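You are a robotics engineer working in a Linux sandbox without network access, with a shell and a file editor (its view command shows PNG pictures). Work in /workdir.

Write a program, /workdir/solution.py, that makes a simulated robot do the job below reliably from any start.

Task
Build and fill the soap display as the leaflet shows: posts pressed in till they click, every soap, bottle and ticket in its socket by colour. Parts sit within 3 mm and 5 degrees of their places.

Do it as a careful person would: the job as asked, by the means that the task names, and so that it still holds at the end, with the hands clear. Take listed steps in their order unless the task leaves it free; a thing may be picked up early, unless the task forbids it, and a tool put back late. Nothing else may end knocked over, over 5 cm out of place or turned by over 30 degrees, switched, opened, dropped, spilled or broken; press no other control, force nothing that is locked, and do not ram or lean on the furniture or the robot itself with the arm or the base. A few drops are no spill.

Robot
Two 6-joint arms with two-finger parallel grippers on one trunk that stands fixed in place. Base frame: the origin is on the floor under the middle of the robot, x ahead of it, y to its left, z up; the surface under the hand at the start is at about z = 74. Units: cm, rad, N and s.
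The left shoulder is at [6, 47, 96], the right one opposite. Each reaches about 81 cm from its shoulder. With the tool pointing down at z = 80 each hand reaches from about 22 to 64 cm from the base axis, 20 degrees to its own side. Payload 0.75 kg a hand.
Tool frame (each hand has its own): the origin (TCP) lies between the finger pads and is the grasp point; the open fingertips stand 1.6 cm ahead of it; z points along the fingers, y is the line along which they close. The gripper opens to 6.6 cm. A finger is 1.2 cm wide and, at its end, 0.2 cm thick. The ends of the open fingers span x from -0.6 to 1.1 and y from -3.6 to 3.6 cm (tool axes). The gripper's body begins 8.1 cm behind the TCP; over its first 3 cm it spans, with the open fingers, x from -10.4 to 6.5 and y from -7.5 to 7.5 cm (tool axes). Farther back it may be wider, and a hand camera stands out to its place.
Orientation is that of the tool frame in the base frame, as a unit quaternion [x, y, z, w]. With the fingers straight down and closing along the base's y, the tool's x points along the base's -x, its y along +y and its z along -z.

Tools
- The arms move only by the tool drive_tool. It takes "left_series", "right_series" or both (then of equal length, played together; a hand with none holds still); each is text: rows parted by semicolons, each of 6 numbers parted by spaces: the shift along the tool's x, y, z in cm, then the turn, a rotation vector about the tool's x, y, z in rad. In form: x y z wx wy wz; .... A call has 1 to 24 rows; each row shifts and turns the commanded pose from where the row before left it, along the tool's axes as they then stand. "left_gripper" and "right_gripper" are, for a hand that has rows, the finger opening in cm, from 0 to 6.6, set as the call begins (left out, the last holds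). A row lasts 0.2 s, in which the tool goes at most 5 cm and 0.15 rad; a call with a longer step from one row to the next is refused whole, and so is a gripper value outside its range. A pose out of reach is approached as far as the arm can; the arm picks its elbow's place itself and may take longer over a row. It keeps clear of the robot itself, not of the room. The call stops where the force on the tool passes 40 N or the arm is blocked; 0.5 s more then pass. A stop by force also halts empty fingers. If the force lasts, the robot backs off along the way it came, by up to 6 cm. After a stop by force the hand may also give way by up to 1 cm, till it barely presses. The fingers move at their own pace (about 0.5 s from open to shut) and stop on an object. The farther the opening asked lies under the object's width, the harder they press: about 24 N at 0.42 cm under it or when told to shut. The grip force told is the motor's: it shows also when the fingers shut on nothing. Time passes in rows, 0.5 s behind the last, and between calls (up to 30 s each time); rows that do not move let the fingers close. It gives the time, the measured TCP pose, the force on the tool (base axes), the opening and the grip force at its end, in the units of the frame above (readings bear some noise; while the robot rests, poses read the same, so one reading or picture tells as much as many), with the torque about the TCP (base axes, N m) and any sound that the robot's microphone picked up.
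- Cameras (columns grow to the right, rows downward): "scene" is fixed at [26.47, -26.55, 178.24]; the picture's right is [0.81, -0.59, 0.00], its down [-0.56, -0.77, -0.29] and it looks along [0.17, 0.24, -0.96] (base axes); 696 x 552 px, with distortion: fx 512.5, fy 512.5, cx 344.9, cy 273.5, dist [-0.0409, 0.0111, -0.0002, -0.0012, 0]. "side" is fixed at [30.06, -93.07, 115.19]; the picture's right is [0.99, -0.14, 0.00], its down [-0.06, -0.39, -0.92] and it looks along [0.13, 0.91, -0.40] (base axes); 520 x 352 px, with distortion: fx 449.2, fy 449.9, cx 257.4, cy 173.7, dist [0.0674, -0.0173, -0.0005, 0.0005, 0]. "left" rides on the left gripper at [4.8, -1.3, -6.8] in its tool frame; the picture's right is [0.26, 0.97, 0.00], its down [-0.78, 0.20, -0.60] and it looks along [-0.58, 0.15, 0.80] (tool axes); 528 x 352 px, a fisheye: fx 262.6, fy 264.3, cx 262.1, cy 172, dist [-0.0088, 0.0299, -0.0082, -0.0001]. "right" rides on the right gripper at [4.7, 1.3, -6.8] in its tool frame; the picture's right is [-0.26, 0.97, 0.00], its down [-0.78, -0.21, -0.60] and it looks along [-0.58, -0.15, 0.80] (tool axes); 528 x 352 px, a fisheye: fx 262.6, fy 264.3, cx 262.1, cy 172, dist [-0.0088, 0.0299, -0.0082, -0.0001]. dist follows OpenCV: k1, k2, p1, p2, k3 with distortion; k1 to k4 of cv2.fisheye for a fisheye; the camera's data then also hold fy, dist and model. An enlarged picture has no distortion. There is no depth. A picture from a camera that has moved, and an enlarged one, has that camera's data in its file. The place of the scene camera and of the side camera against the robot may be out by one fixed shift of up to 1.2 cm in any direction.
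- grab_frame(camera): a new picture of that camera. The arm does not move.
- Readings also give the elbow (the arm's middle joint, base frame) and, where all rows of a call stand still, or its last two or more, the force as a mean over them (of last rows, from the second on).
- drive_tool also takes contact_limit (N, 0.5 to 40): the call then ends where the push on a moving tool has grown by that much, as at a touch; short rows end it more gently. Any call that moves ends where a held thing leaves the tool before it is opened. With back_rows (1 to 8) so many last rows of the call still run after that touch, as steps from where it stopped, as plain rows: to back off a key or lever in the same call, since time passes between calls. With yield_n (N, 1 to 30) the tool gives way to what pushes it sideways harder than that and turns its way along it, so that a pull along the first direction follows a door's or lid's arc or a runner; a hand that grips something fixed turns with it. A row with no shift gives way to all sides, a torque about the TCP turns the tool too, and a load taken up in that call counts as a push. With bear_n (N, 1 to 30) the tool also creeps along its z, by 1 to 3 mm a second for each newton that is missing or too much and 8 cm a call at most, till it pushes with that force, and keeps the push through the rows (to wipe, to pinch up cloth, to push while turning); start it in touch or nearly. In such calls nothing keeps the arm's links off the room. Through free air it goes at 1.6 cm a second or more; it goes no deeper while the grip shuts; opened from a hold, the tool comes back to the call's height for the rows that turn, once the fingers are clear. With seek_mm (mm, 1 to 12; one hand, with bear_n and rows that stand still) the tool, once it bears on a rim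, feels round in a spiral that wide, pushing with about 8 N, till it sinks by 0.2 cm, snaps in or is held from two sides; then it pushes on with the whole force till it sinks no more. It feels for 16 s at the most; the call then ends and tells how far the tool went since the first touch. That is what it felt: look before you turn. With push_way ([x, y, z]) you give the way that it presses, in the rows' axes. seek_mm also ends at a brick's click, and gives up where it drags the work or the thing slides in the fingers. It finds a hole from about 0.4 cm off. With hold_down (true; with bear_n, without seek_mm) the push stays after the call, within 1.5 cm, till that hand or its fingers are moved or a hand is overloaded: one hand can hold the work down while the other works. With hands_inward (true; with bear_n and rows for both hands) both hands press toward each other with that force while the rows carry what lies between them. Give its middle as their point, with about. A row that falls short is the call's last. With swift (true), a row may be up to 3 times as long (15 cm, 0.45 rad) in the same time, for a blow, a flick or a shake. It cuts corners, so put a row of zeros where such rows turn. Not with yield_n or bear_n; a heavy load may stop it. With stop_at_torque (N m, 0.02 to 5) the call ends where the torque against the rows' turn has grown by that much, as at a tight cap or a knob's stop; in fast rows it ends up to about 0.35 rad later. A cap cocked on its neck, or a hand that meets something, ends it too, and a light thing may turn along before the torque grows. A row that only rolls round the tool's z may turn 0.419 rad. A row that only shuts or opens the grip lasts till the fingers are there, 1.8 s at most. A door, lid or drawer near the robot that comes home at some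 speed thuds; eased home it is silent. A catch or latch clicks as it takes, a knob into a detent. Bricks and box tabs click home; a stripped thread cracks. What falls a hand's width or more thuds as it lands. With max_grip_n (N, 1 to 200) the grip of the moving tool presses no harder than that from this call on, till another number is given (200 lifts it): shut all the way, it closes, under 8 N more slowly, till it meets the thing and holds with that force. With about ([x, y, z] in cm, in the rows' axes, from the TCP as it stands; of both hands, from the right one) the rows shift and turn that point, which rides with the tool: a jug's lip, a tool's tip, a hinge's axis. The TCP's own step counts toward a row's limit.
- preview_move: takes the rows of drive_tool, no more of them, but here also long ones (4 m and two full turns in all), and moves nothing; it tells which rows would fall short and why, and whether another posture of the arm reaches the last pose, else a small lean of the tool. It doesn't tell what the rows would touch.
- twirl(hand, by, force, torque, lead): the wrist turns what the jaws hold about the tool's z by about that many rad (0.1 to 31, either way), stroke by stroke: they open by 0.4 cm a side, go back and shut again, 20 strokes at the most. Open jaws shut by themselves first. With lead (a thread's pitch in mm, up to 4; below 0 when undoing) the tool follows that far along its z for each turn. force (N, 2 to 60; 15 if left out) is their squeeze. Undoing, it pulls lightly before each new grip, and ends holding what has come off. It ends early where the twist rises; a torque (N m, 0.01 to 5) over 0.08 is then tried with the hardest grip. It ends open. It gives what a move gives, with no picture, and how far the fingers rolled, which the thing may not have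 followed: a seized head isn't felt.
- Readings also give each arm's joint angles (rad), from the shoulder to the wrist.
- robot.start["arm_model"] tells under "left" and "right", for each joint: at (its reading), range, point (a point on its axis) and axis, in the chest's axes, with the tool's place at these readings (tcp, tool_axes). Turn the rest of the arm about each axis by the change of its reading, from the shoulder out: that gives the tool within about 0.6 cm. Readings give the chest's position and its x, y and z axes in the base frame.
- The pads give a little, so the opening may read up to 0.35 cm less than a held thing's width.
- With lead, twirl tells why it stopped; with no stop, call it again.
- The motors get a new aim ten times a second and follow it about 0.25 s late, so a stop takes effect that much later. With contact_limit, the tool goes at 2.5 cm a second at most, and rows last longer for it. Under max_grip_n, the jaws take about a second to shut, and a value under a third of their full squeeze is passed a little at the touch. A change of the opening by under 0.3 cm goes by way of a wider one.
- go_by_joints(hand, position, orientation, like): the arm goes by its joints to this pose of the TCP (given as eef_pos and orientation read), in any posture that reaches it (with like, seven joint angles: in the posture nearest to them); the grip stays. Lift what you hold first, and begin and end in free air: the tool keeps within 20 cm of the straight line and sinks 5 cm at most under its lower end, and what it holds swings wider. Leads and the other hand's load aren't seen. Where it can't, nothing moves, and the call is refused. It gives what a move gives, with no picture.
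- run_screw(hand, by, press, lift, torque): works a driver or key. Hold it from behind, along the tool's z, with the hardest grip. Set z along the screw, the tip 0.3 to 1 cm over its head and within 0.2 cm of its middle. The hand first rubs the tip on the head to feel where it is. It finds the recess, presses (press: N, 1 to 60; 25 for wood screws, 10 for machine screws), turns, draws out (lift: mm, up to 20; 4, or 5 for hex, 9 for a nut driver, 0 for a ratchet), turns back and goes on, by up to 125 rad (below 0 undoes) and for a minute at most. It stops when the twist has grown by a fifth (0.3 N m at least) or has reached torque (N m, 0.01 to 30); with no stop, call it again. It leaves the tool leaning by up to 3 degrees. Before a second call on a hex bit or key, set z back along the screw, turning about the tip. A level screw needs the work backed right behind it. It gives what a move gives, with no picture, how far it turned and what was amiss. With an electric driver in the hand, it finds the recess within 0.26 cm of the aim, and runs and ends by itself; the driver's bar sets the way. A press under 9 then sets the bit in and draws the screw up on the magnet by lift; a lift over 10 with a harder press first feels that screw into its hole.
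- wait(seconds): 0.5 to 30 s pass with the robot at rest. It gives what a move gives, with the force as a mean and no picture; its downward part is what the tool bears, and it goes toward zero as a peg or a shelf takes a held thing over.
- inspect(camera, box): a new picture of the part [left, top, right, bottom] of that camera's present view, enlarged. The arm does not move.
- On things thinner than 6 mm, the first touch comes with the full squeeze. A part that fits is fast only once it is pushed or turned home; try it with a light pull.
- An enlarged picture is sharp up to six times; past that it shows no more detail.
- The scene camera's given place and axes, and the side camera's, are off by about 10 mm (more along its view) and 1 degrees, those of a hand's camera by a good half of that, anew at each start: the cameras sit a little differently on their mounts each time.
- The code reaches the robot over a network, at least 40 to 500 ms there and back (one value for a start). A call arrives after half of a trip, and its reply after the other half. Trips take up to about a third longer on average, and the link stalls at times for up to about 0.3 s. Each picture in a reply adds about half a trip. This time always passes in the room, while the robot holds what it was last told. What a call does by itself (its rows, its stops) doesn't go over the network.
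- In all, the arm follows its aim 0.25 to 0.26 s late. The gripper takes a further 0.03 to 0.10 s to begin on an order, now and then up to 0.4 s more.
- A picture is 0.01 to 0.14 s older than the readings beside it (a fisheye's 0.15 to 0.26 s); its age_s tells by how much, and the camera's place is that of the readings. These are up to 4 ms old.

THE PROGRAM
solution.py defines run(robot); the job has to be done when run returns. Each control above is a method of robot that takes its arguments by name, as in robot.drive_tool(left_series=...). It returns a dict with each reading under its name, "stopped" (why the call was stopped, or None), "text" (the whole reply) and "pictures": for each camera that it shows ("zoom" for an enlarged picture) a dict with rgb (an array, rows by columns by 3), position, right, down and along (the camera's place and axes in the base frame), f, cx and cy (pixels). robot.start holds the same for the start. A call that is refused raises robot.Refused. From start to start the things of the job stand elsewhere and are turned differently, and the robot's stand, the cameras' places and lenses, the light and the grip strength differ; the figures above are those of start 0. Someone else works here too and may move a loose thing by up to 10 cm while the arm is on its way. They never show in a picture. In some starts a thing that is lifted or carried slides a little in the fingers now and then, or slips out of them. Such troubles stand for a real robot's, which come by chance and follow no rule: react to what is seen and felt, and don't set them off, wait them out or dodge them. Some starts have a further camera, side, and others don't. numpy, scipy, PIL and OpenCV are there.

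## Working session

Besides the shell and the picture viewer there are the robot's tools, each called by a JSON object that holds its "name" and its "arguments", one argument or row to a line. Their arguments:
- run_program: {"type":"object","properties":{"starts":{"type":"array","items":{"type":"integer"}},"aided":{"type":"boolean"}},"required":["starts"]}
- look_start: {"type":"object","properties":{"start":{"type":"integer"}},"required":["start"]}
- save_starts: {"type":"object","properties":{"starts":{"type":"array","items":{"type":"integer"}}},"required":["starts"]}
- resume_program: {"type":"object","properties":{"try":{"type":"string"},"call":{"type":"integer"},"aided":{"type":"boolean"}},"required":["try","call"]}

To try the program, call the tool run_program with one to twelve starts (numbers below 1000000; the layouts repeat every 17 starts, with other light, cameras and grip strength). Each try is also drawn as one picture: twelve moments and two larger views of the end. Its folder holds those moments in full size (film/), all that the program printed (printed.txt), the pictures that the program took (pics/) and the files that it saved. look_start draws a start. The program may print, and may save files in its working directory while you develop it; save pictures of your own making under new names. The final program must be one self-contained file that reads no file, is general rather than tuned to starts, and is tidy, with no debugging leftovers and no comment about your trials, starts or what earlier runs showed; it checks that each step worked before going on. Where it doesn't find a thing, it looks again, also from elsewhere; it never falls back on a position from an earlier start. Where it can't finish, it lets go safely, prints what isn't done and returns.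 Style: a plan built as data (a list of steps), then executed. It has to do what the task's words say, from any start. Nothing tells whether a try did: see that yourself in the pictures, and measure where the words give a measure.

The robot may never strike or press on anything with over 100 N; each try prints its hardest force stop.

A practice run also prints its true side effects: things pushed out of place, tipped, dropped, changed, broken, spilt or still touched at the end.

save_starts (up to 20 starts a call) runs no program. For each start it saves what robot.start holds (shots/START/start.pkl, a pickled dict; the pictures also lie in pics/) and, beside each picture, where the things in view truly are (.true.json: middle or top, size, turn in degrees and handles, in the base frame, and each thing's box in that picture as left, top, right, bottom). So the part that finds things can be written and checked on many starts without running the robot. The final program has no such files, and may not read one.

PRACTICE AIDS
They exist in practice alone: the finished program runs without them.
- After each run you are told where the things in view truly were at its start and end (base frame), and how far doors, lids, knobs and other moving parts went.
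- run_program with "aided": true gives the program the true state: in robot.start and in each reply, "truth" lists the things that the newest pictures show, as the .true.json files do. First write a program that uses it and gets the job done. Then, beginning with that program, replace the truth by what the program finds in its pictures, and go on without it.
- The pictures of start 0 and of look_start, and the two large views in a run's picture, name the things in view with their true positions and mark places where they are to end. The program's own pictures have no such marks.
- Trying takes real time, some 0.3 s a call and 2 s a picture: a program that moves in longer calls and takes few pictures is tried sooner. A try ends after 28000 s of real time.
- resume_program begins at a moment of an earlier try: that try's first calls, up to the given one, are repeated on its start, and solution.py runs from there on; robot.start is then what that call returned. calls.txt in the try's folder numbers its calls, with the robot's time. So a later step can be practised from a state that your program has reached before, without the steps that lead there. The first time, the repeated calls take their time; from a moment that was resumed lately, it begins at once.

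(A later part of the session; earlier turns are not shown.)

View /workdir/v/a.png

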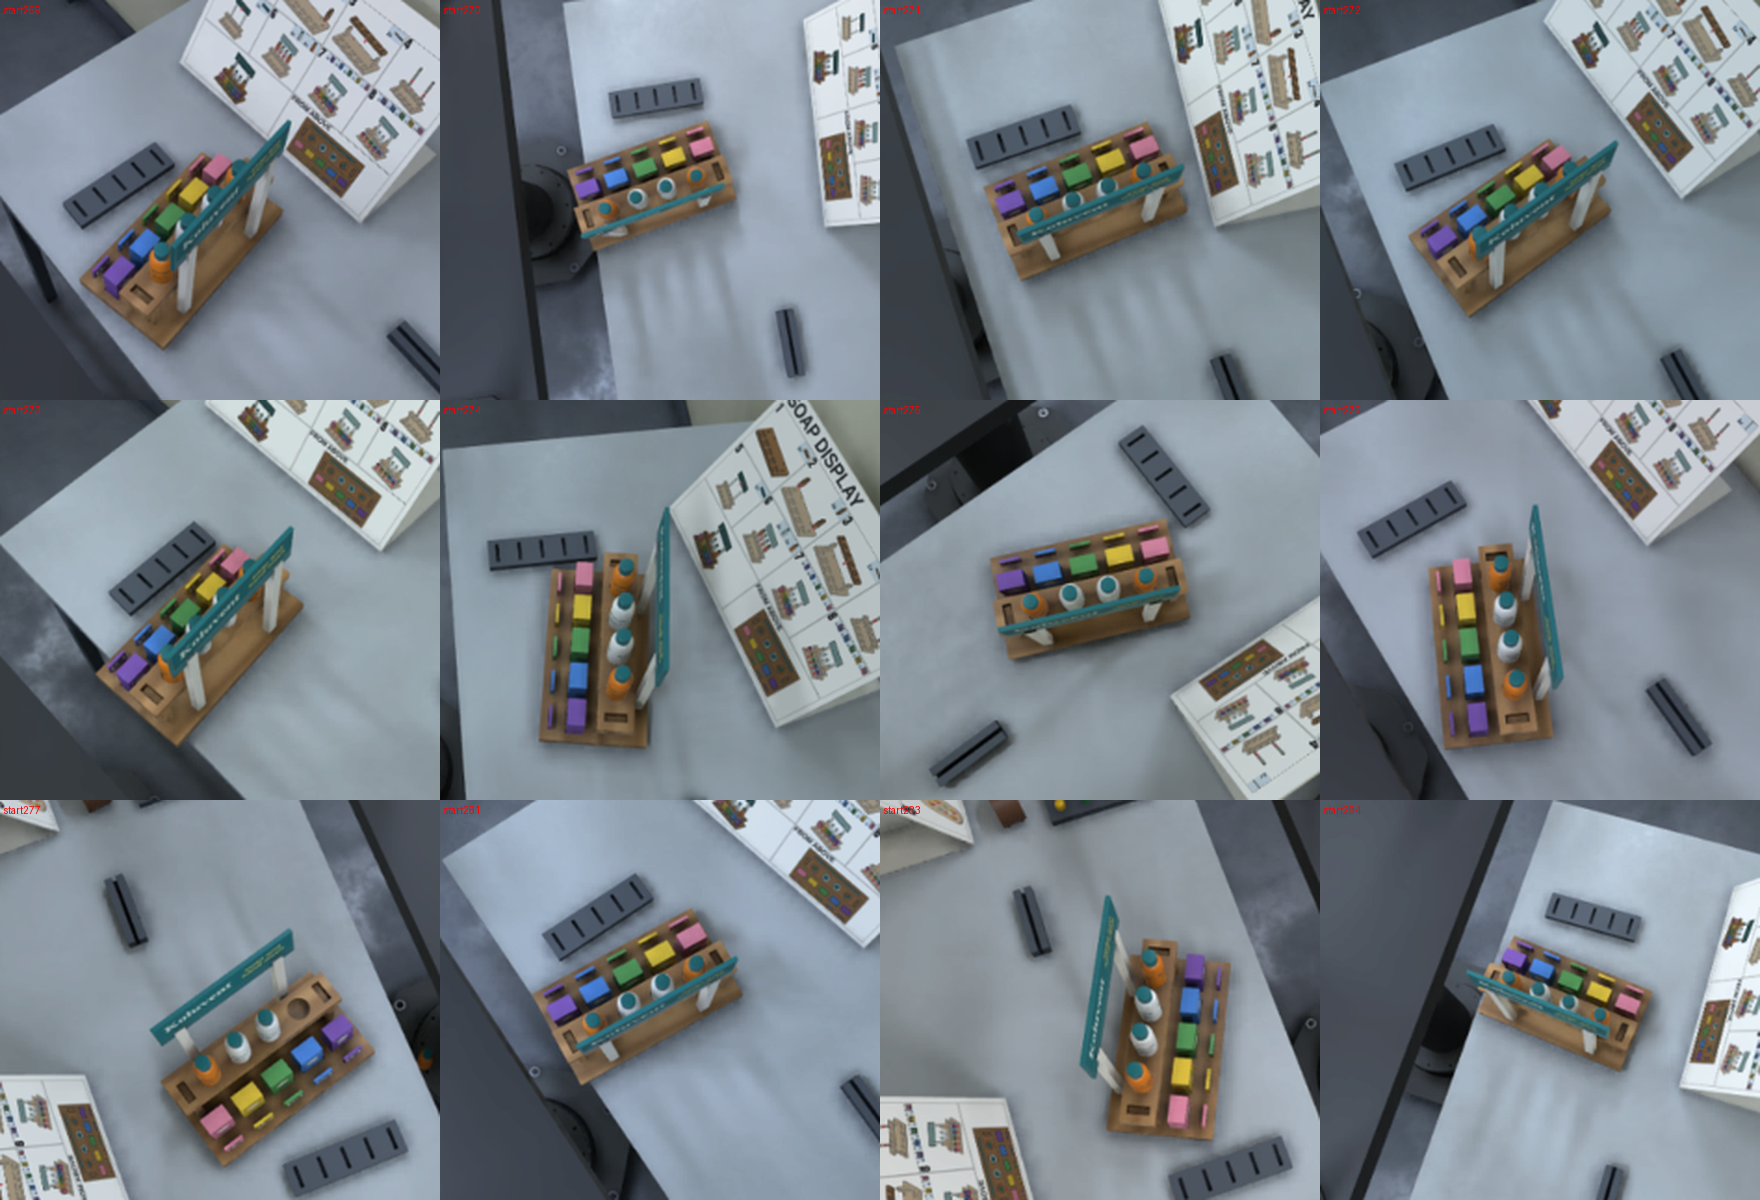

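```bash
cd /workdir && wc -l src/* && cat src/h_* src/i_*
```

```text
   149 src/a_geom.py
   117 src/b_kin.py
   131 src/c_parts.py
   281 src/d_vision.py
   112 src/e_survey.py
   172 src/f_arm.py
   183 src/g_plan.py
   248 src/h_bench.py
   342 src/i_planner.py
   104 src/j_work.py
   214 src/k_watch.py
   203 src/l_handle.py
   124 src/m_job.py
  2380 total


# ---------------------------------------------------------------- what is known of the bench

COLOURS = ["pink", "yellow", "green", "blue", "purple"]  # the leaflet's order, from the left
TABLE_BOX = box((15, 120), (-150, 70), (TABLE - 20, TABLE - 0.15))
IN_HOLDER, HOLDER_DEPTHS = TABLE + 0.4, {"header": 1.6, "ticket": 1.0}

# what to look for, large things first: kind, paint, and how it is laid out
INVENTORY = ([("leaflet", "white", rot(-0.53 * EX), TABLE + 1.2), ("base", "wood", UPRIGHT, TABLE),
              ("shelf", "wood", UPRIGHT, TABLE), ("header", "teal", UPRIGHT, IN_HOLDER)]
             + [("support", "wood", ON_SIDE, TABLE)] * 2
             + [("soap", colour, UPRIGHT, TABLE) for colour in COLOURS]
             + [("bottle", colour, UPRIGHT, TABLE) for colour in ("orange", "orange", "white", "white")]
             + [("post", "white", ON_FACE, TABLE)] * 2 + [("rack", "dark", UPRIGHT, TABLE)]
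             + [("ticket", colour, UPRIGHT, IN_HOLDER) for colour in COLOURS])

# the ways in which a part can come to rest
RESTS = {"soap": [UPRIGHT, ON_FACE, ON_SIDE], "bottle": [UPRIGHT, ON_FACE], "ticket": [UPRIGHT, ON_FACE],
         "support": [ON_SIDE, ON_FACE], "post": [ON_FACE, ON_SIDE], "shelf": [UPRIGHT, ON_FACE, UPTURNED],
         "header": [UPRIGHT, ON_FACE]}


def on_its_level(thing, shift, turn):
    """The covariance of a thing that may lie somewhat shifted and turned, but neither higher nor tilted."""
    turn = 0.002 if thing.shape.drums and abs(thing.T[2, 2]) > 0.9 else turn
    return spread([shift, shift, 0.02], [0.002, 0.002, turn], pose(thing.middle()), thing.T[:3, 3])


def end_for_end(thing, T):
    corners = thing.corners(T)
    return turned(T, math.pi * EZ, (corners.max(0) + corners.min(0)) / 2)


def twins(thing, T):
    """The other poses in which a part has about the outline that it has at T."""
    corners, quarters = thing.corners(np.eye(4)), (1, 2, 3) if thing.kind == "ticket" else (2,)
    return [T @ turned(np.eye(4), n * math.pi / 2 * EY, (corners.max(0) + corners.min(0)) / 2) for n in quarters]


class SceneCamera:
    def __init__(self, robot):
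        self.robot = robot
        self.whole = View(robot.start["pictures"]["scene"])

    def picture(self, frame=None):
        if frame is None:
            view = View(self.robot.grab_frame(camera="scene")["pictures"]["scene"], self.whole.grey)
        else:
            view = View(self.robot.inspect(camera="scene", box=frame)["pictures"]["zoom"], self.whole.grey)
        view.T = self.whole.T
        return view

    def close_up(self, points):
        """An enlarged picture round some points, or None where they are out of view."""
        if self.whole.shows(self.whole.project(points)).mean() < 0.5:
            return None
        return self.picture(self.whole.frame_round(points, self.whole.size))

    def overview(self):
        """The whole view, sharpened where the arms can reach."""
        tiles = [(x, y, TABLE) + CORNERS * (12, 16, 0) for x in (34, 58) for y in (-32, 0, 32)]
        return Overview([view for view in [self.picture(), *map(self.close_up, tiles)] if view])


class Bench:
    def __init__(self, robot):
        self.scene = SceneCamera(robot)
        self.things, self.clutter = [], []
        self.seated = {}  # parts, with their poses in the base's frame
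        self.missing = {}  # parts, with the room that they took up when last seen

    def all(self, kind):
        return [thing for thing in self.things if thing.kind == kind]

    def lookalikes(self, thing):
        return [other for other in self.things
                if other is not thing and (other.kind == "leaflet" or set(other.paints) & set(thing.paints))]

    def survey(self):
        """Find everything, and the scene camera's true height and tilt."""
        top = self.scene.overview()
        self.things, self.missing = [], {}
        for kind, paint, R, level in INVENTORY:
            thing = Thing(kind, paint)
            where = top.seen & ~top.covered(self.lookalikes(thing))
            if kind == "rack":
                where &= top.amid(COLOURS, ~top.covered(self.things, 1.0), 19)
            elif kind == "ticket":
                where &= top.covered(self.all("rack"), 2.5)
            found = top.match(thing, [(R, level)], where & ((top.x < 82) | (kind == "leaflet")))
            if found and found[0][0] > 0.15:
                thing.T = found[0][1]
                self.things.append(thing)
            elif kind in ("leaflet", "base", "header", "rack"):
                raise Trouble(f"the {thing} is not to be seen")
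            else:
                thing.T = self.base.T
                self.missing[thing] = []
            if kind == "base":
                self.base = thing
                self.level_camera(top)
        (header,), (leaflet,) = self.all("header"), self.all("leaflet")
        self.locate([top], leaflet, on_its_level(leaflet, 2.0, 0.06))
        free = {thing: on_its_level(thing, 0.5, 0.08) for thing in self.things}
        free.update({top: spread([0.01, 0.01, 1], [0.02, 0.02, 1e-4]), leaflet: spread(0.5, 0.03)})
        Fit([top], self.things, free, self.things, reaches=(9, 5, 3))
        self.things.append(Thing("stand", "dark", shifted(header.T, (TABLE - IN_HOLDER) * EZ)))
        straight_down = pose(self.scene.whole.T[:3, 3], np.c_[-EY, -EX, -EZ])
        self.scene.whole.T, self.scene.whole.grey = top.T @ inv(straight_down) @ self.scene.whole.T, top.grey
        self.top = top
        corners = np.vstack([thing.corners() for thing in self.things if thing is not leaflet])
        self.near_edge, self.left_edge = corners[:, 0].min(), corners[:, 1].max()
        self.clutter = top.clutter(top.seen & ~top.covered(self.things, 1.5) & (top.x > self.near_edge)
                                   & (top.x < 78) & (top.y < self.left_edge))
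        for thing in self.all("support"):
            if thing.T[1, 2] > 0:  # its ends look alike; the one on the right counts as its top
                thing.T = end_for_end(thing, thing.T)
        for thing in self.all("post"):
            self.tell_ends(thing, [self.scene.close_up(thing.corners()) or top], on_its_level(thing, 0.4, 0.04))

    def adjust(self, views, things, free, priors=None, carriers=None):
        """Fit things to pictures, whose cameras may disagree a little; give the share of the contours that they bear out."""
        cameras = [view.T for view in views]
        free = {**free, **{view: spread(0.08, 0.002) for view in views if len(views) > 1}}
        fit = Fit(views, things, free, self.things, priors, carriers)
        if not isinstance(views[0], Overview): snap(fit, views, "s")
        for view, T in zip(views, cameras):
            view.T = T
        return fit.support()[0]

    def locate(self, views, thing, covariance, caution=0.002):
        """Seek a thing near its supposed pose and adjust it; give the share of its contour that was found."""
        prior = thing.T
        search(thing, covariance, contours(views, [thing], self.things), caution)
        return self.adjust(views, [thing], {thing: covariance}, {thing: prior})

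    def locate_display(self, views, shift, turn):
        """Adjust the base to some pictures; give the share of the whole display's contour that they bear out."""
        search(self.base, on_its_level(self.base, shift, turn), contours(views, self.display(), self.things))
        self.follow_base()
        free = {part: spread(0.1, 0.005) for part in self.seated}
        free[self.base] = on_its_level(self.base, 0.2, 0.02)
        share = self.adjust(views, self.display(), free, carriers=dict.fromkeys(self.seated, self.base))
        self.follow_base()
        return share

    def find_display(self, top):
        """Find the display in an overview, also if it has been moved far."""
        was = self.base.T
        fits = [(0.45, was), (self.locate_display([top], 1.0, 0.1) + 0.05, self.base.T)]
        if fits[1][0] < 0.75:
            starts = [T for _, T in top.match(self.base, [(UPRIGHT, TABLE)], top.seen & (top.x < 82), 2)]
            starts += [end_for_end(self.base, T) for T in starts] + [shifted(was, 3 * about_z(a)[:, 0]) for a in range(6)]
            for self.base.T in starts:
                self.follow_base()
                fits.append((self.locate_display([top], 1.5, 0.15), self.base.T))
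        self.base.T = best_of(fits)
        log("  display", np.round([f[0] for f in fits], 2), gap(was, self.base.T)[[0, 1, 5]])
        self.follow_base()

    def guesses(self, top, thing):
        """For each place where an overview may show a missing part, the poses in which it could lie there."""
        tops = [part.corners()[:, 2].max() for kind in ("base", "shelf", "rack") for part in self.all(kind)]
        levels, taken = {TABLE, *np.round(tops, 1)}, [step for _, step in self.done()]
        where = top.seen & ~top.covered(self.lookalikes(thing)) & (np.hypot(top.x - 40, top.y / 1.5) < 42)
        found = top.match(thing, list(itertools.product(RESTS[thing.kind], levels)), where, 40)
        dropped = [thing.resting(squared_up(thing.T[:3, :3]), thing.middle(), level) for level in (IN_HOLDER, *levels)]
        seats = [self.base.T @ pose(step.seat) for step in PLAN if step[:2] == (thing.kind, thing.paint) and step not in taken]
        leaning = [nudged(T, np.r_[0.7 * EZ, 0.45 * about_z(a)[:, 0]]) for T in seats for a in np.arange(8) * math.pi / 4]
        local, halves = stacked(thing.boxes(np.eye(4)))

        def borne(candidates, sunk):
            return [T for T in candidates if -sunk < clearance(T @ local, halves, stacked([TABLE_BOX, *self.standing()])) < 0.5]

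        poses = (borne([T for score, T in found if score > 0.2], 0.7) + borne([thing.T], 1.8) + borne(dropped[1:], 0.7)
                 + borne(dropped[:1] * (thing.kind in HOLDER_DEPTHS), 1.8) + seats + leaning * bool(halves.max() < 5))
        for _ in range(4):
            if poses:
                places = top.project([apply(T, thing.shape.blocks[0][0]) for T in poses])
                here = np.linalg.norm(places - places[0], axis=1) < 4 * top.SCALE
                yield list(itertools.compress(poses, here))
                poses = list(itertools.compress(poses, ~here))

    def lose(self, thing):
        self.things.remove(thing)
        self.seated.pop(thing, None)
        self.missing[thing] = thing.boxes()

    def done(self):
        """The seated parts, each with its step."""
        return [(thing, step) for step in PLAN for thing, T in self.seated.items() if np.allclose(T[:3, 3], step.seat)]

    def tell_ends(self, thing, views, covariance):
        """Fit a thing as it was found and turned end for end, and keep the better fit."""
        fits = []
        for thing.T in (thing.T, end_for_end(thing, thing.T)):
            fits.append((self.locate(views, thing, covariance), thing.T))
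        thing.T = best_of(fits)
        log("ends", thing, [round(float(f[0]), 2) for f in fits], thing.T[:3, 2])

    def level_camera(self, top):
        """Take the camera's height from the size in which it shows the base."""
        self.tell_ends(self.base, [top], spread([0.6, 0.6, 2], [0.01, 0.01, 0.05]))
        rise = (TABLE + 2.2 - self.base.T[2, 3]) * EZ
        top.T, self.base.T = shifted(top.T, rise), pose(self.base.T[:3, 3] + rise, about_z(heading(self.base.T[:3, 0])))

    def display(self):
        return [self.base, *self.seated]

    def loose(self):
        return [thing for thing in self.things if thing.kind in HOLDS and thing not in self.display()]

    def standing(self, but=()):
        return self.clutter + [b for thing in self.things if thing not in but for b in thing.boxes()]

    def obstacles(self, but=()):
        return [TABLE_BOX, BEAM_BOX, *self.standing(but), *itertools.chain(*self.missing.values())]

    def overhang(self, thing, poses):
        """How far a thing at these poses would stand out of the part of the table on which the kit was laid."""
        corners = poses[..., :3, :3] @ thing.corners(np.eye(4)).T + poses[..., :3, 3:]
        return np.maximum(self.near_edge - corners[..., 0, :].min(-1), corners[..., 1, :].max(-1) - self.left_edge)

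    @contextlib.contextmanager
    def imagined(self):
        """Whatever is changed within is put back afterwards."""
        poses, seated = [thing.T for thing in self.things], dict(self.seated)
        try:
            yield
        finally:
            self.seated = seated
            for thing, T in zip(self.things, poses):
                thing.T = T

    def aboard(self):
        """The seated parts and those that have fallen on the display, with their poses in the base's frame."""
        back, half = inv(self.base.T), self.base.shape.blocks[0][1]
        return {**self.seated, **{thing: back @ thing.T for thing in self.loose()
                                  if np.all(np.abs(apply(back, thing.middle())[:2]) < half[:2])}}

    def follow_base(self, aboard=None):
        for thing, T in (aboard or self.seated).items():
            thing.T = self.base.T @ T

    def move_base(self, T):
        aboard, self.base.T = self.aboard(), T
        self.follow_base(aboard)


# ---------------------------------------------------------------- the leaflet's steps, and how to bring them within reach

# seat: the part's place in the base's frame; into: the kind of part that has its socket; depth: that socket's
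Step = namedtuple("Step", "kind paint seat into depth")

PLAN = ([Step("support", "wood", (x, y, 0), "base", 1.1) for x, y in SUPPORT_SLOTS]
        + [Step("shelf", "wood", (0, 2.6, 5.5), "support", 1.1)]
        + [Step("post", "white", (x, y, 0), "base", 1.2) for x, y in POST_HOLES]
        + [Step("header", "teal", (0, 6.6, 19.3), "post", 2.2)]
        + [Step("bottle", paint, (x, 2.6, 6.1), "shelf", 1.2) for x, paint in zip(BOTTLE_WELLS, ("orange", "white", "white", "orange"))]
        + [Step("soap", paint, (x, SOAP_ROW, -1.2), "base", 1.2) for x, paint in zip(COLUMNS, COLOURS)]
        + [Step("ticket", paint, (x, TICKET_ROW, -1.2), "base", 1.2) for x, paint in zip(COLUMNS, COLOURS)])

# the base is slid to one place for each of these; the header would creep along its forks if it were slid later
STAGES = [("support", "shelf"), ("post", "header", "bottle", "soap", "ticket")]

Transfer = namedtuple("Transfer", "cost arm thing goal width take put step", defaults=[None])
Demand = namedtuple("Demand", "arm holds costs")  # tool poses in some frame, any one of which would do
Stroke = namedtuple("Stroke", "arm grip q path blockers")  # the poses through which the base slides; things in its way
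Shift = namedtuple("Shift", "estimate spent strokes end")
STROKE_COST, ASIDE_COST, RELAY_COST, SQUEEZE_COST, UNDONE_COST = 4.0, 5.0, 8.0, 10.0, 50.0
< truncated lines 286-373 >
...grips.cost + end.cost) for arm, end in zip(self.arms, ends)], spots)
                          for ends in (takes, puts or takes))
        hope, ways, onward = cost + to_it + from_it, [], []

        def way_by(spot):
            there = self.stances(thing, spots[spot], SPREAD_TO_TAKE, extra=to_come)
            first, second = self.transfer(thing, spots[spot], takes, there), self.transfer(thing, None, there, puts or takes)
            if np.isfinite(second.cost):
                onward.append(there)
            return first._replace(cost=cost[spot] + first.cost + second.cost)

        for _ in range(min(40, np.isfinite(hope).sum())):
            i = hope.argmin()
            hope[i], way = np.inf, way_by(i)
            if np.isfinite(way.cost):
                ways.append(way)
                if len(ways) == 4:
                    break
            else:
                hope += 0.3 * (spots[:, 2, :3] @ spots[i, 2, :3] > 0.9)
        if puts and further and not ways:  # it takes yet another spot to turn the thing
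            unusual = spots[:, 2, :3] @ RESTS[thing.kind][0][2] < 0.9
            ways = [way_by(i) for i in np.argsort(cost + from_it + 99 * unusual)[:5]]
            if onward:
                roomiest = max(onward, key=lambda ends: sum(np.isfinite(end.cost).sum() for end in ends))
                way = self.detour(thing, roomiest, keep_out, to_come, further=False)
                ways.append(way._replace(cost=way.cost + RELAY_COST))
        return min(ways, key=lambda way: way.cost, default=Transfer(np.inf, None, thing, thing.T, 0, None, None))

    def next_move(self, step):
        """The transfer to make next for a step: its part to its seat or to a handier spot, or a neighbour out of the way."""
        goal, parts = self.bench.base.T @ pose(step.seat), self.parts_for(step)
        for other in self.neighbours(parts[0].boxes(goal) + parts[0].boxes(shifted(goal, LIFT * EZ)), 0.4):
            if other not in self.parts_for(step):
                return self.detour(other)
            parts = [other]
        puts = self.stances(parts[0], goal, SPREAD_TO_LEAVE)
        ways = [self.transfer(part, goal, self.takes(part), puts)._replace(step=step) for part in parts]
        if min(way.cost for way in ways) > RELAY_COST:
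            extra = RELAY_COSTS.get(step.kind, RELAY_COST) - 4
            ways += [way._replace(cost=way.cost + extra) for way in (self.detour(part, puts) for part in parts)]
        if np.isinf(min(way.cost for way in ways)) and np.isinf(self.grip_cost(parts[0])):
            near = [other for other in self.neighbours(parts[0].boxes(), 10.0) if other not in parts and other.kind != "header"]
            if np.isfinite(self.grip_cost(parts[0], near)):
                for other in near:
                    way = self.detour(other, keep_out=[(T, half + 10) for T, half in parts[0].boxes()])
                    ways.append(way._replace(cost=way.cost + min(self.grip_cost(parts[0], [other]), 20)))
        return min(ways, key=lambda way: way.cost)

    def neighbours(self, boxes, within):
        return [thing for thing in self.bench.loose() if clearance(*stacked(thing.boxes()), stacked(boxes), within) < within]

    def grip_cost(self, thing, gone=()):
        return min(take.cost.min() for take in self.takes(thing, gone))

    def outlook(self, steps, shift):
        """For each part that a shift would sweep or hem in: the stances at its seat, and the display by then."""
        bench = self.bench
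        wanted = {thing: (None, []) for stroke in shift.strokes for thing in stroke.blockers}
        with bench.imagined():
            bench.move_base(shift.end)
            for step in steps:
                bench.follow_base()
                cost, part = min(((self.grip_cost(part), part) for part in self.parts_for(step)), key=lambda pair: pair[0])
                if part in wanted or part.kind in MOVABLE and cost > RELAY_COST and self.grip_cost(part, bench.display()) < cost - 3:
                    wanted[part] = (self.stances(part, bench.base.T @ pose(step.seat), SPREAD_TO_LEAVE),
                                    [b for thing in bench.display() for b in thing.boxes()])
                bench.seated[part] = pose(step.seat)
        return wanted

    def clear_and_slide(self, steps, shift):
        """Imagine a shift's strokes, with the parts in its way put aside as soon as they can be; None if they cannot."""
        bench, actions, wanted = self.bench, [], self.outlook(steps, shift)
        yard = [(pose(shift.end[:3, 3]), np.array([30, 19, 5]))]
        for i, stroke in enumerate([*shift.strokes, None]):
            swept = [b for later in shift.strokes[i:] for T in later.path[::-2] for b in bench.base.boxes(T)]
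            for thing in sorted(wanted, key=lambda part: MOVABLE.index(part.kind)):
                (puts, to_come), keep_out = wanted[thing], swept + yard * (thing.kind in ("soap", "bottle"))
                move = self.detour(thing, puts, keep_out, to_come)
                if np.isinf(move.cost) and puts:
                    move = self.detour(thing, None, keep_out, to_come)
                if np.isfinite(move.cost):
                    actions.append(move)
                    thing.T = move.goal
                    del wanted[thing]
                elif stroke and thing in stroke.blockers:
                    log("  stuck", thing, i)
                    return None
            if stroke:
                actions.append(stroke)
                bench.move_base(stroke.path[-1])
        return actions

    def rehearse(self, steps, limit):
        """Imagine some steps and give their cost; one that cannot be done counts much."""
        bench, cost = self.bench, 0
        for step in itertools.takewhile(lambda _: cost < limit, steps):
            own = 0
            for _ in range(3):
                move = self.next_move(step)
                move.thing.T, own = move.goal, own + move.cost
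                if move.step or np.isinf(own):
                    break
            cost += min(own if move.step else np.inf, UNDONE_COST * (2 if step is steps[0] else 1))
            bench.seated[move.thing if move.step else self.parts_for(step)[0]] = pose(step.seat)
            bench.follow_base()
        if steps[0].kind not in STAGES[-1]:  # the base has to be slid on from here
            cost += min(self.grip_cost(bench.base), UNDONE_COST)
        return cost

    def arrangement(self, steps):
        """The transfers and strokes that bring the base to where some steps are easiest, their own trouble counted."""
        best, least, tried = [], np.inf, []
        for shift in sorted(self.shifts(steps), key=lambda other: other.estimate):
            if len(tried) == 14 or 1.2 * shift.estimate + 2 > least:
                break
            if not shift.strokes or all(norm(gap(shift.end, other) / np.repeat([3.5, 0.25], 3)) > 1 for other in tried):
                tried.append(shift.end)
                with self.bench.imagined():
                    actions = self.clear_and_slide(steps, shift)
                    if actions is None:
                        continue
                    cost = shift.spent + sum(ASIDE_COST + 0.2 * move.cost for move in actions if isinstance(move, Transfer))
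                    cost += self.rehearse(steps, least - cost)
                log("  rehearsed", shift.end[:2, 3], math.degrees(heading(shift.end[:3, 0])), [getattr(a, "thing", a.arm.side[0]) for a in actions], shift.estimate, cost)
                if cost < least:
                    best, least = actions, cost
        return best

    def display_boxes(self, seated):
        """The table and the seated parts, in the base's frame."""
        return [box((-60, 60), (-60, 60), (-9, -2.35))] + [b for thing, T in seated.items() for b in thing.boxes(T)]

    def demands(self, steps):
        """For each step, the tool poses in the base's frame that would seat its part; then those that slide it on."""
        seated = dict(self.bench.seated)
        for step in steps:
            grips = self.grips[step.kind]
            takes = {thing: np.array([take.cost for take in self.takes(thing, seated)])
                     for thing in self.parts_for(step) if thing not in seated}
            thing = min(takes, key=lambda part: takes[part].min())
            holds = pose(step.seat) @ symmetries(step.kind)[:, None] @ grips.T
            cost, down = np.full(holds.shape[:2], np.inf), holds[..., 2, 2] < 0.2
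            cost[down] = crowding(holds[down], np.broadcast_to(grips.width + SPREAD_TO_LEAVE, down.shape)[down],
                                  stacked(self.display_boxes(seated) + self.bench.base.boxes(np.eye(4))))
            relay = RELAY_COSTS.get(step.kind, RELAY_COST) + min(takes[thing].min(), RELAY_COST)
            yield [demand(arm, holds, cost + grips.cost + np.minimum(take, relay)) for arm, take in zip(self.arms, takes[thing])]
            seated[thing] = pose(step.seat)
        if len(seated) < len(PLAN):
            grips = self.base_grips(seated)
            yield [demand(arm, grips.T, grips.cost) for arm in self.arms]

    def base_grips(self, seated):
        grips, around = self.grips["base"], stacked(self.display_boxes(seated))
        return grips._replace(cost=grips.cost + 0.5 * crowding(grips.T, grips.width + SPREAD_TO_TAKE, around))

    def pulls(self, arm, frames, grips, around):
        """Random strokes from some poses of the base: (index of the pose, grips, postures, paths, cost at each point)."""
        origin, grips = self.random.integers(len(frames), size=12000), pick_row(grips, self.random.integers(len(grips.T), size=12000))
        cost, q = effort(arm.chain, frames[origin] @ grips.T)
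        keep = np.flatnonzero(cost + grips.cost < 5)[:min(2500, 700 * len(frames))]
        origin, grips, cost, q = origin[keep], pick_row(grips, keep), cost[keep], q[keep]
        lengths = np.arange(0, 21, 1.25)
        paths = frames[origin, None] @ arcs((grips.T @ pose(PAD))[:, :3, 3], self.random.uniform(0, 2 * math.pi, len(q)), lengths)
        tools = paths @ grips.T[:, None]
        postures = arm.chain.postures(tools)
        postures = postures[np.arange(len(q)), :, np.abs(postures[:, 0] - q[:, None]).sum(-1).argmin(-1)]
        smooth = np.abs(np.diff(postures, axis=1, prepend=postures[:, :1])).max(-1) < 0.5
        local, halves = stacked(PALM_BOXES + [CAMERA_BOX] + finger_hulls(3.0)[:2])
        smooth[:, ::2] &= clearance(tools[:, ::2, None] @ local, halves, around, 0.3) > 0.2
        body, overhang = arm.body_room(postures[:, ::2], 5.0), self.bench.overhang(self.bench.base, paths)
        strain = np.where(smooth & (overhang < 8), arm.chain.strain(postures) + 8 * excess(overhang, 3.5, 6.0), np.inf)
        strain[:, ::2] += np.where(body > 2, 8 * excess(body, 5.0, 3.0), np.inf)
        strain = np.maximum.accumulate(strain, axis=1)
        return origin, grips, q, paths, STROKE_COST + (grips.cost + 0.3 * cost)[:, None] + 0.5 * strain + 0.04 * lengths

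    def shifts(self, steps):
        """Ways to slide the base, each with an estimate of what it and some steps after it would cost."""
        bench, demands, grips = self.bench, list(self.demands(steps)), self.base_grips(self.bench.aboard())
        sliding = [bench.base, *bench.aboard()]
        movable = [thing for thing in bench.loose() if thing.kind in MOVABLE and thing not in sliding]
        kept_free = bench.near_edge + 6 if any(thing.kind == "shelf" for thing in movable) else 18.5
        strip = box((0, kept_free), (-60, 60), (TABLE, TABLE + 1))  # for the loose shelf, or at least the robot's stand
        around, fixed = stacked(bench.standing(sliding)), stacked(bench.standing(sliding + movable) + [strip])
        (slab, half), = bench.base.boxes(np.eye(4))
        hemmed_in = [thing for thing in self.neighbours(bench.base.boxes(), 3.5) if self.grip_cost(thing) >= SQUEEZE_COST]

        def room_along(paths, obstacles, cap):
            return clearance(paths[:, :, None] @ slab, half + 20 * EZ, obstacles, cap)

        def too_near(room):
            return np.logical_or.accumulate(room < np.minimum(1.5, room[:, :1] - 0.1 + 0.12 * np.arange(room.shape[1])), axis=1)

        def total(frames, spent, limit):
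            spent = spent + excess(bench.overhang(bench.base, frames), 0.5, 2.0)
            for step_demands in demands:
                hopeful = spent < limit
                spent[hopeful] += np.minimum(least_cost(step_demands, frames[hopeful]),
                                             UNDONE_COST * (2 if step_demands is demands[0] else 1))
            return spent

        frames, spent, moved, ways = bench.base.T[None], np.zeros(1), np.zeros((1, len(movable)), bool), [[]]
        found, known = [Shift(total(frames, spent, np.inf)[0], 0, [], bench.base.T)], {}
        for _ in range(6):
            reached, limit = {}, min(shift.estimate for shift in found) + 15
            for arm in self.arms:
                origin, held, q, paths, cost = self.pulls(arm, frames, grips, around)
                cost[too_near(room_along(paths, fixed, 1.6))] = np.inf
                swept = np.zeros((*cost.shape, len(movable)), bool)
                for thing, gone in zip(movable, moved[origin].T):
                    room_for_it = self.neighbours(thing.boxes(), 8.0) if thing.kind == "shelf" else []
                    together = [other is thing or other in room_for_it and other.kind in ("soap", "bottle") for other in movable]
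                    met = too_near(room_along(paths, stacked(thing.boxes()), 1.6))
                    swept[..., together] |= met[..., None]
                    if thing in hemmed_in:  # the base has to draw away from it first
                        cost[met & ~gone[:, None] & (room_along(paths[:, :1], stacked(thing.boxes()), 3.5) < 3.5)] += 2 * SQUEEZE_COST
                swept &= ~moved[origin, None]
                cost += spent[origin, None] + ASIDE_COST * swept.sum(-1)
                cells = np.rint(np.dstack([paths[..., :2, 3] / 2, np.arctan2(paths[..., 1, 0], paths[..., 0, 0]) / 0.14])).tolist()
                for i, j in np.argwhere(cost < limit - len(steps)).tolist():
                    cell = tuple(cells[i][j])
                    if j > 1 and cost[i, j] < known.get(cell, np.inf):
                        stroke = Stroke(arm, pick_row(held, i), q[i], paths[i, :j + 1], list(itertools.compress(movable, swept[i, j])))
                        known[cell] = cost[i, j]
                        reached[cell] = paths[i, j], cost[i, j], moved[origin[i]] | swept[i, j], ways[origin[i]] + [stroke]
            if not reached:
                break
            *columns, ways = zip(*reached.values())
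            frames, spent, moved = map(np.array, columns)
            found += [Shift(estimate, spent[i] - ASIDE_COST * moved[i].sum(), ways[i], frames[i])
                      for i, estimate in enumerate(total(frames, spent, limit)) if estimate < limit]
        return found
```

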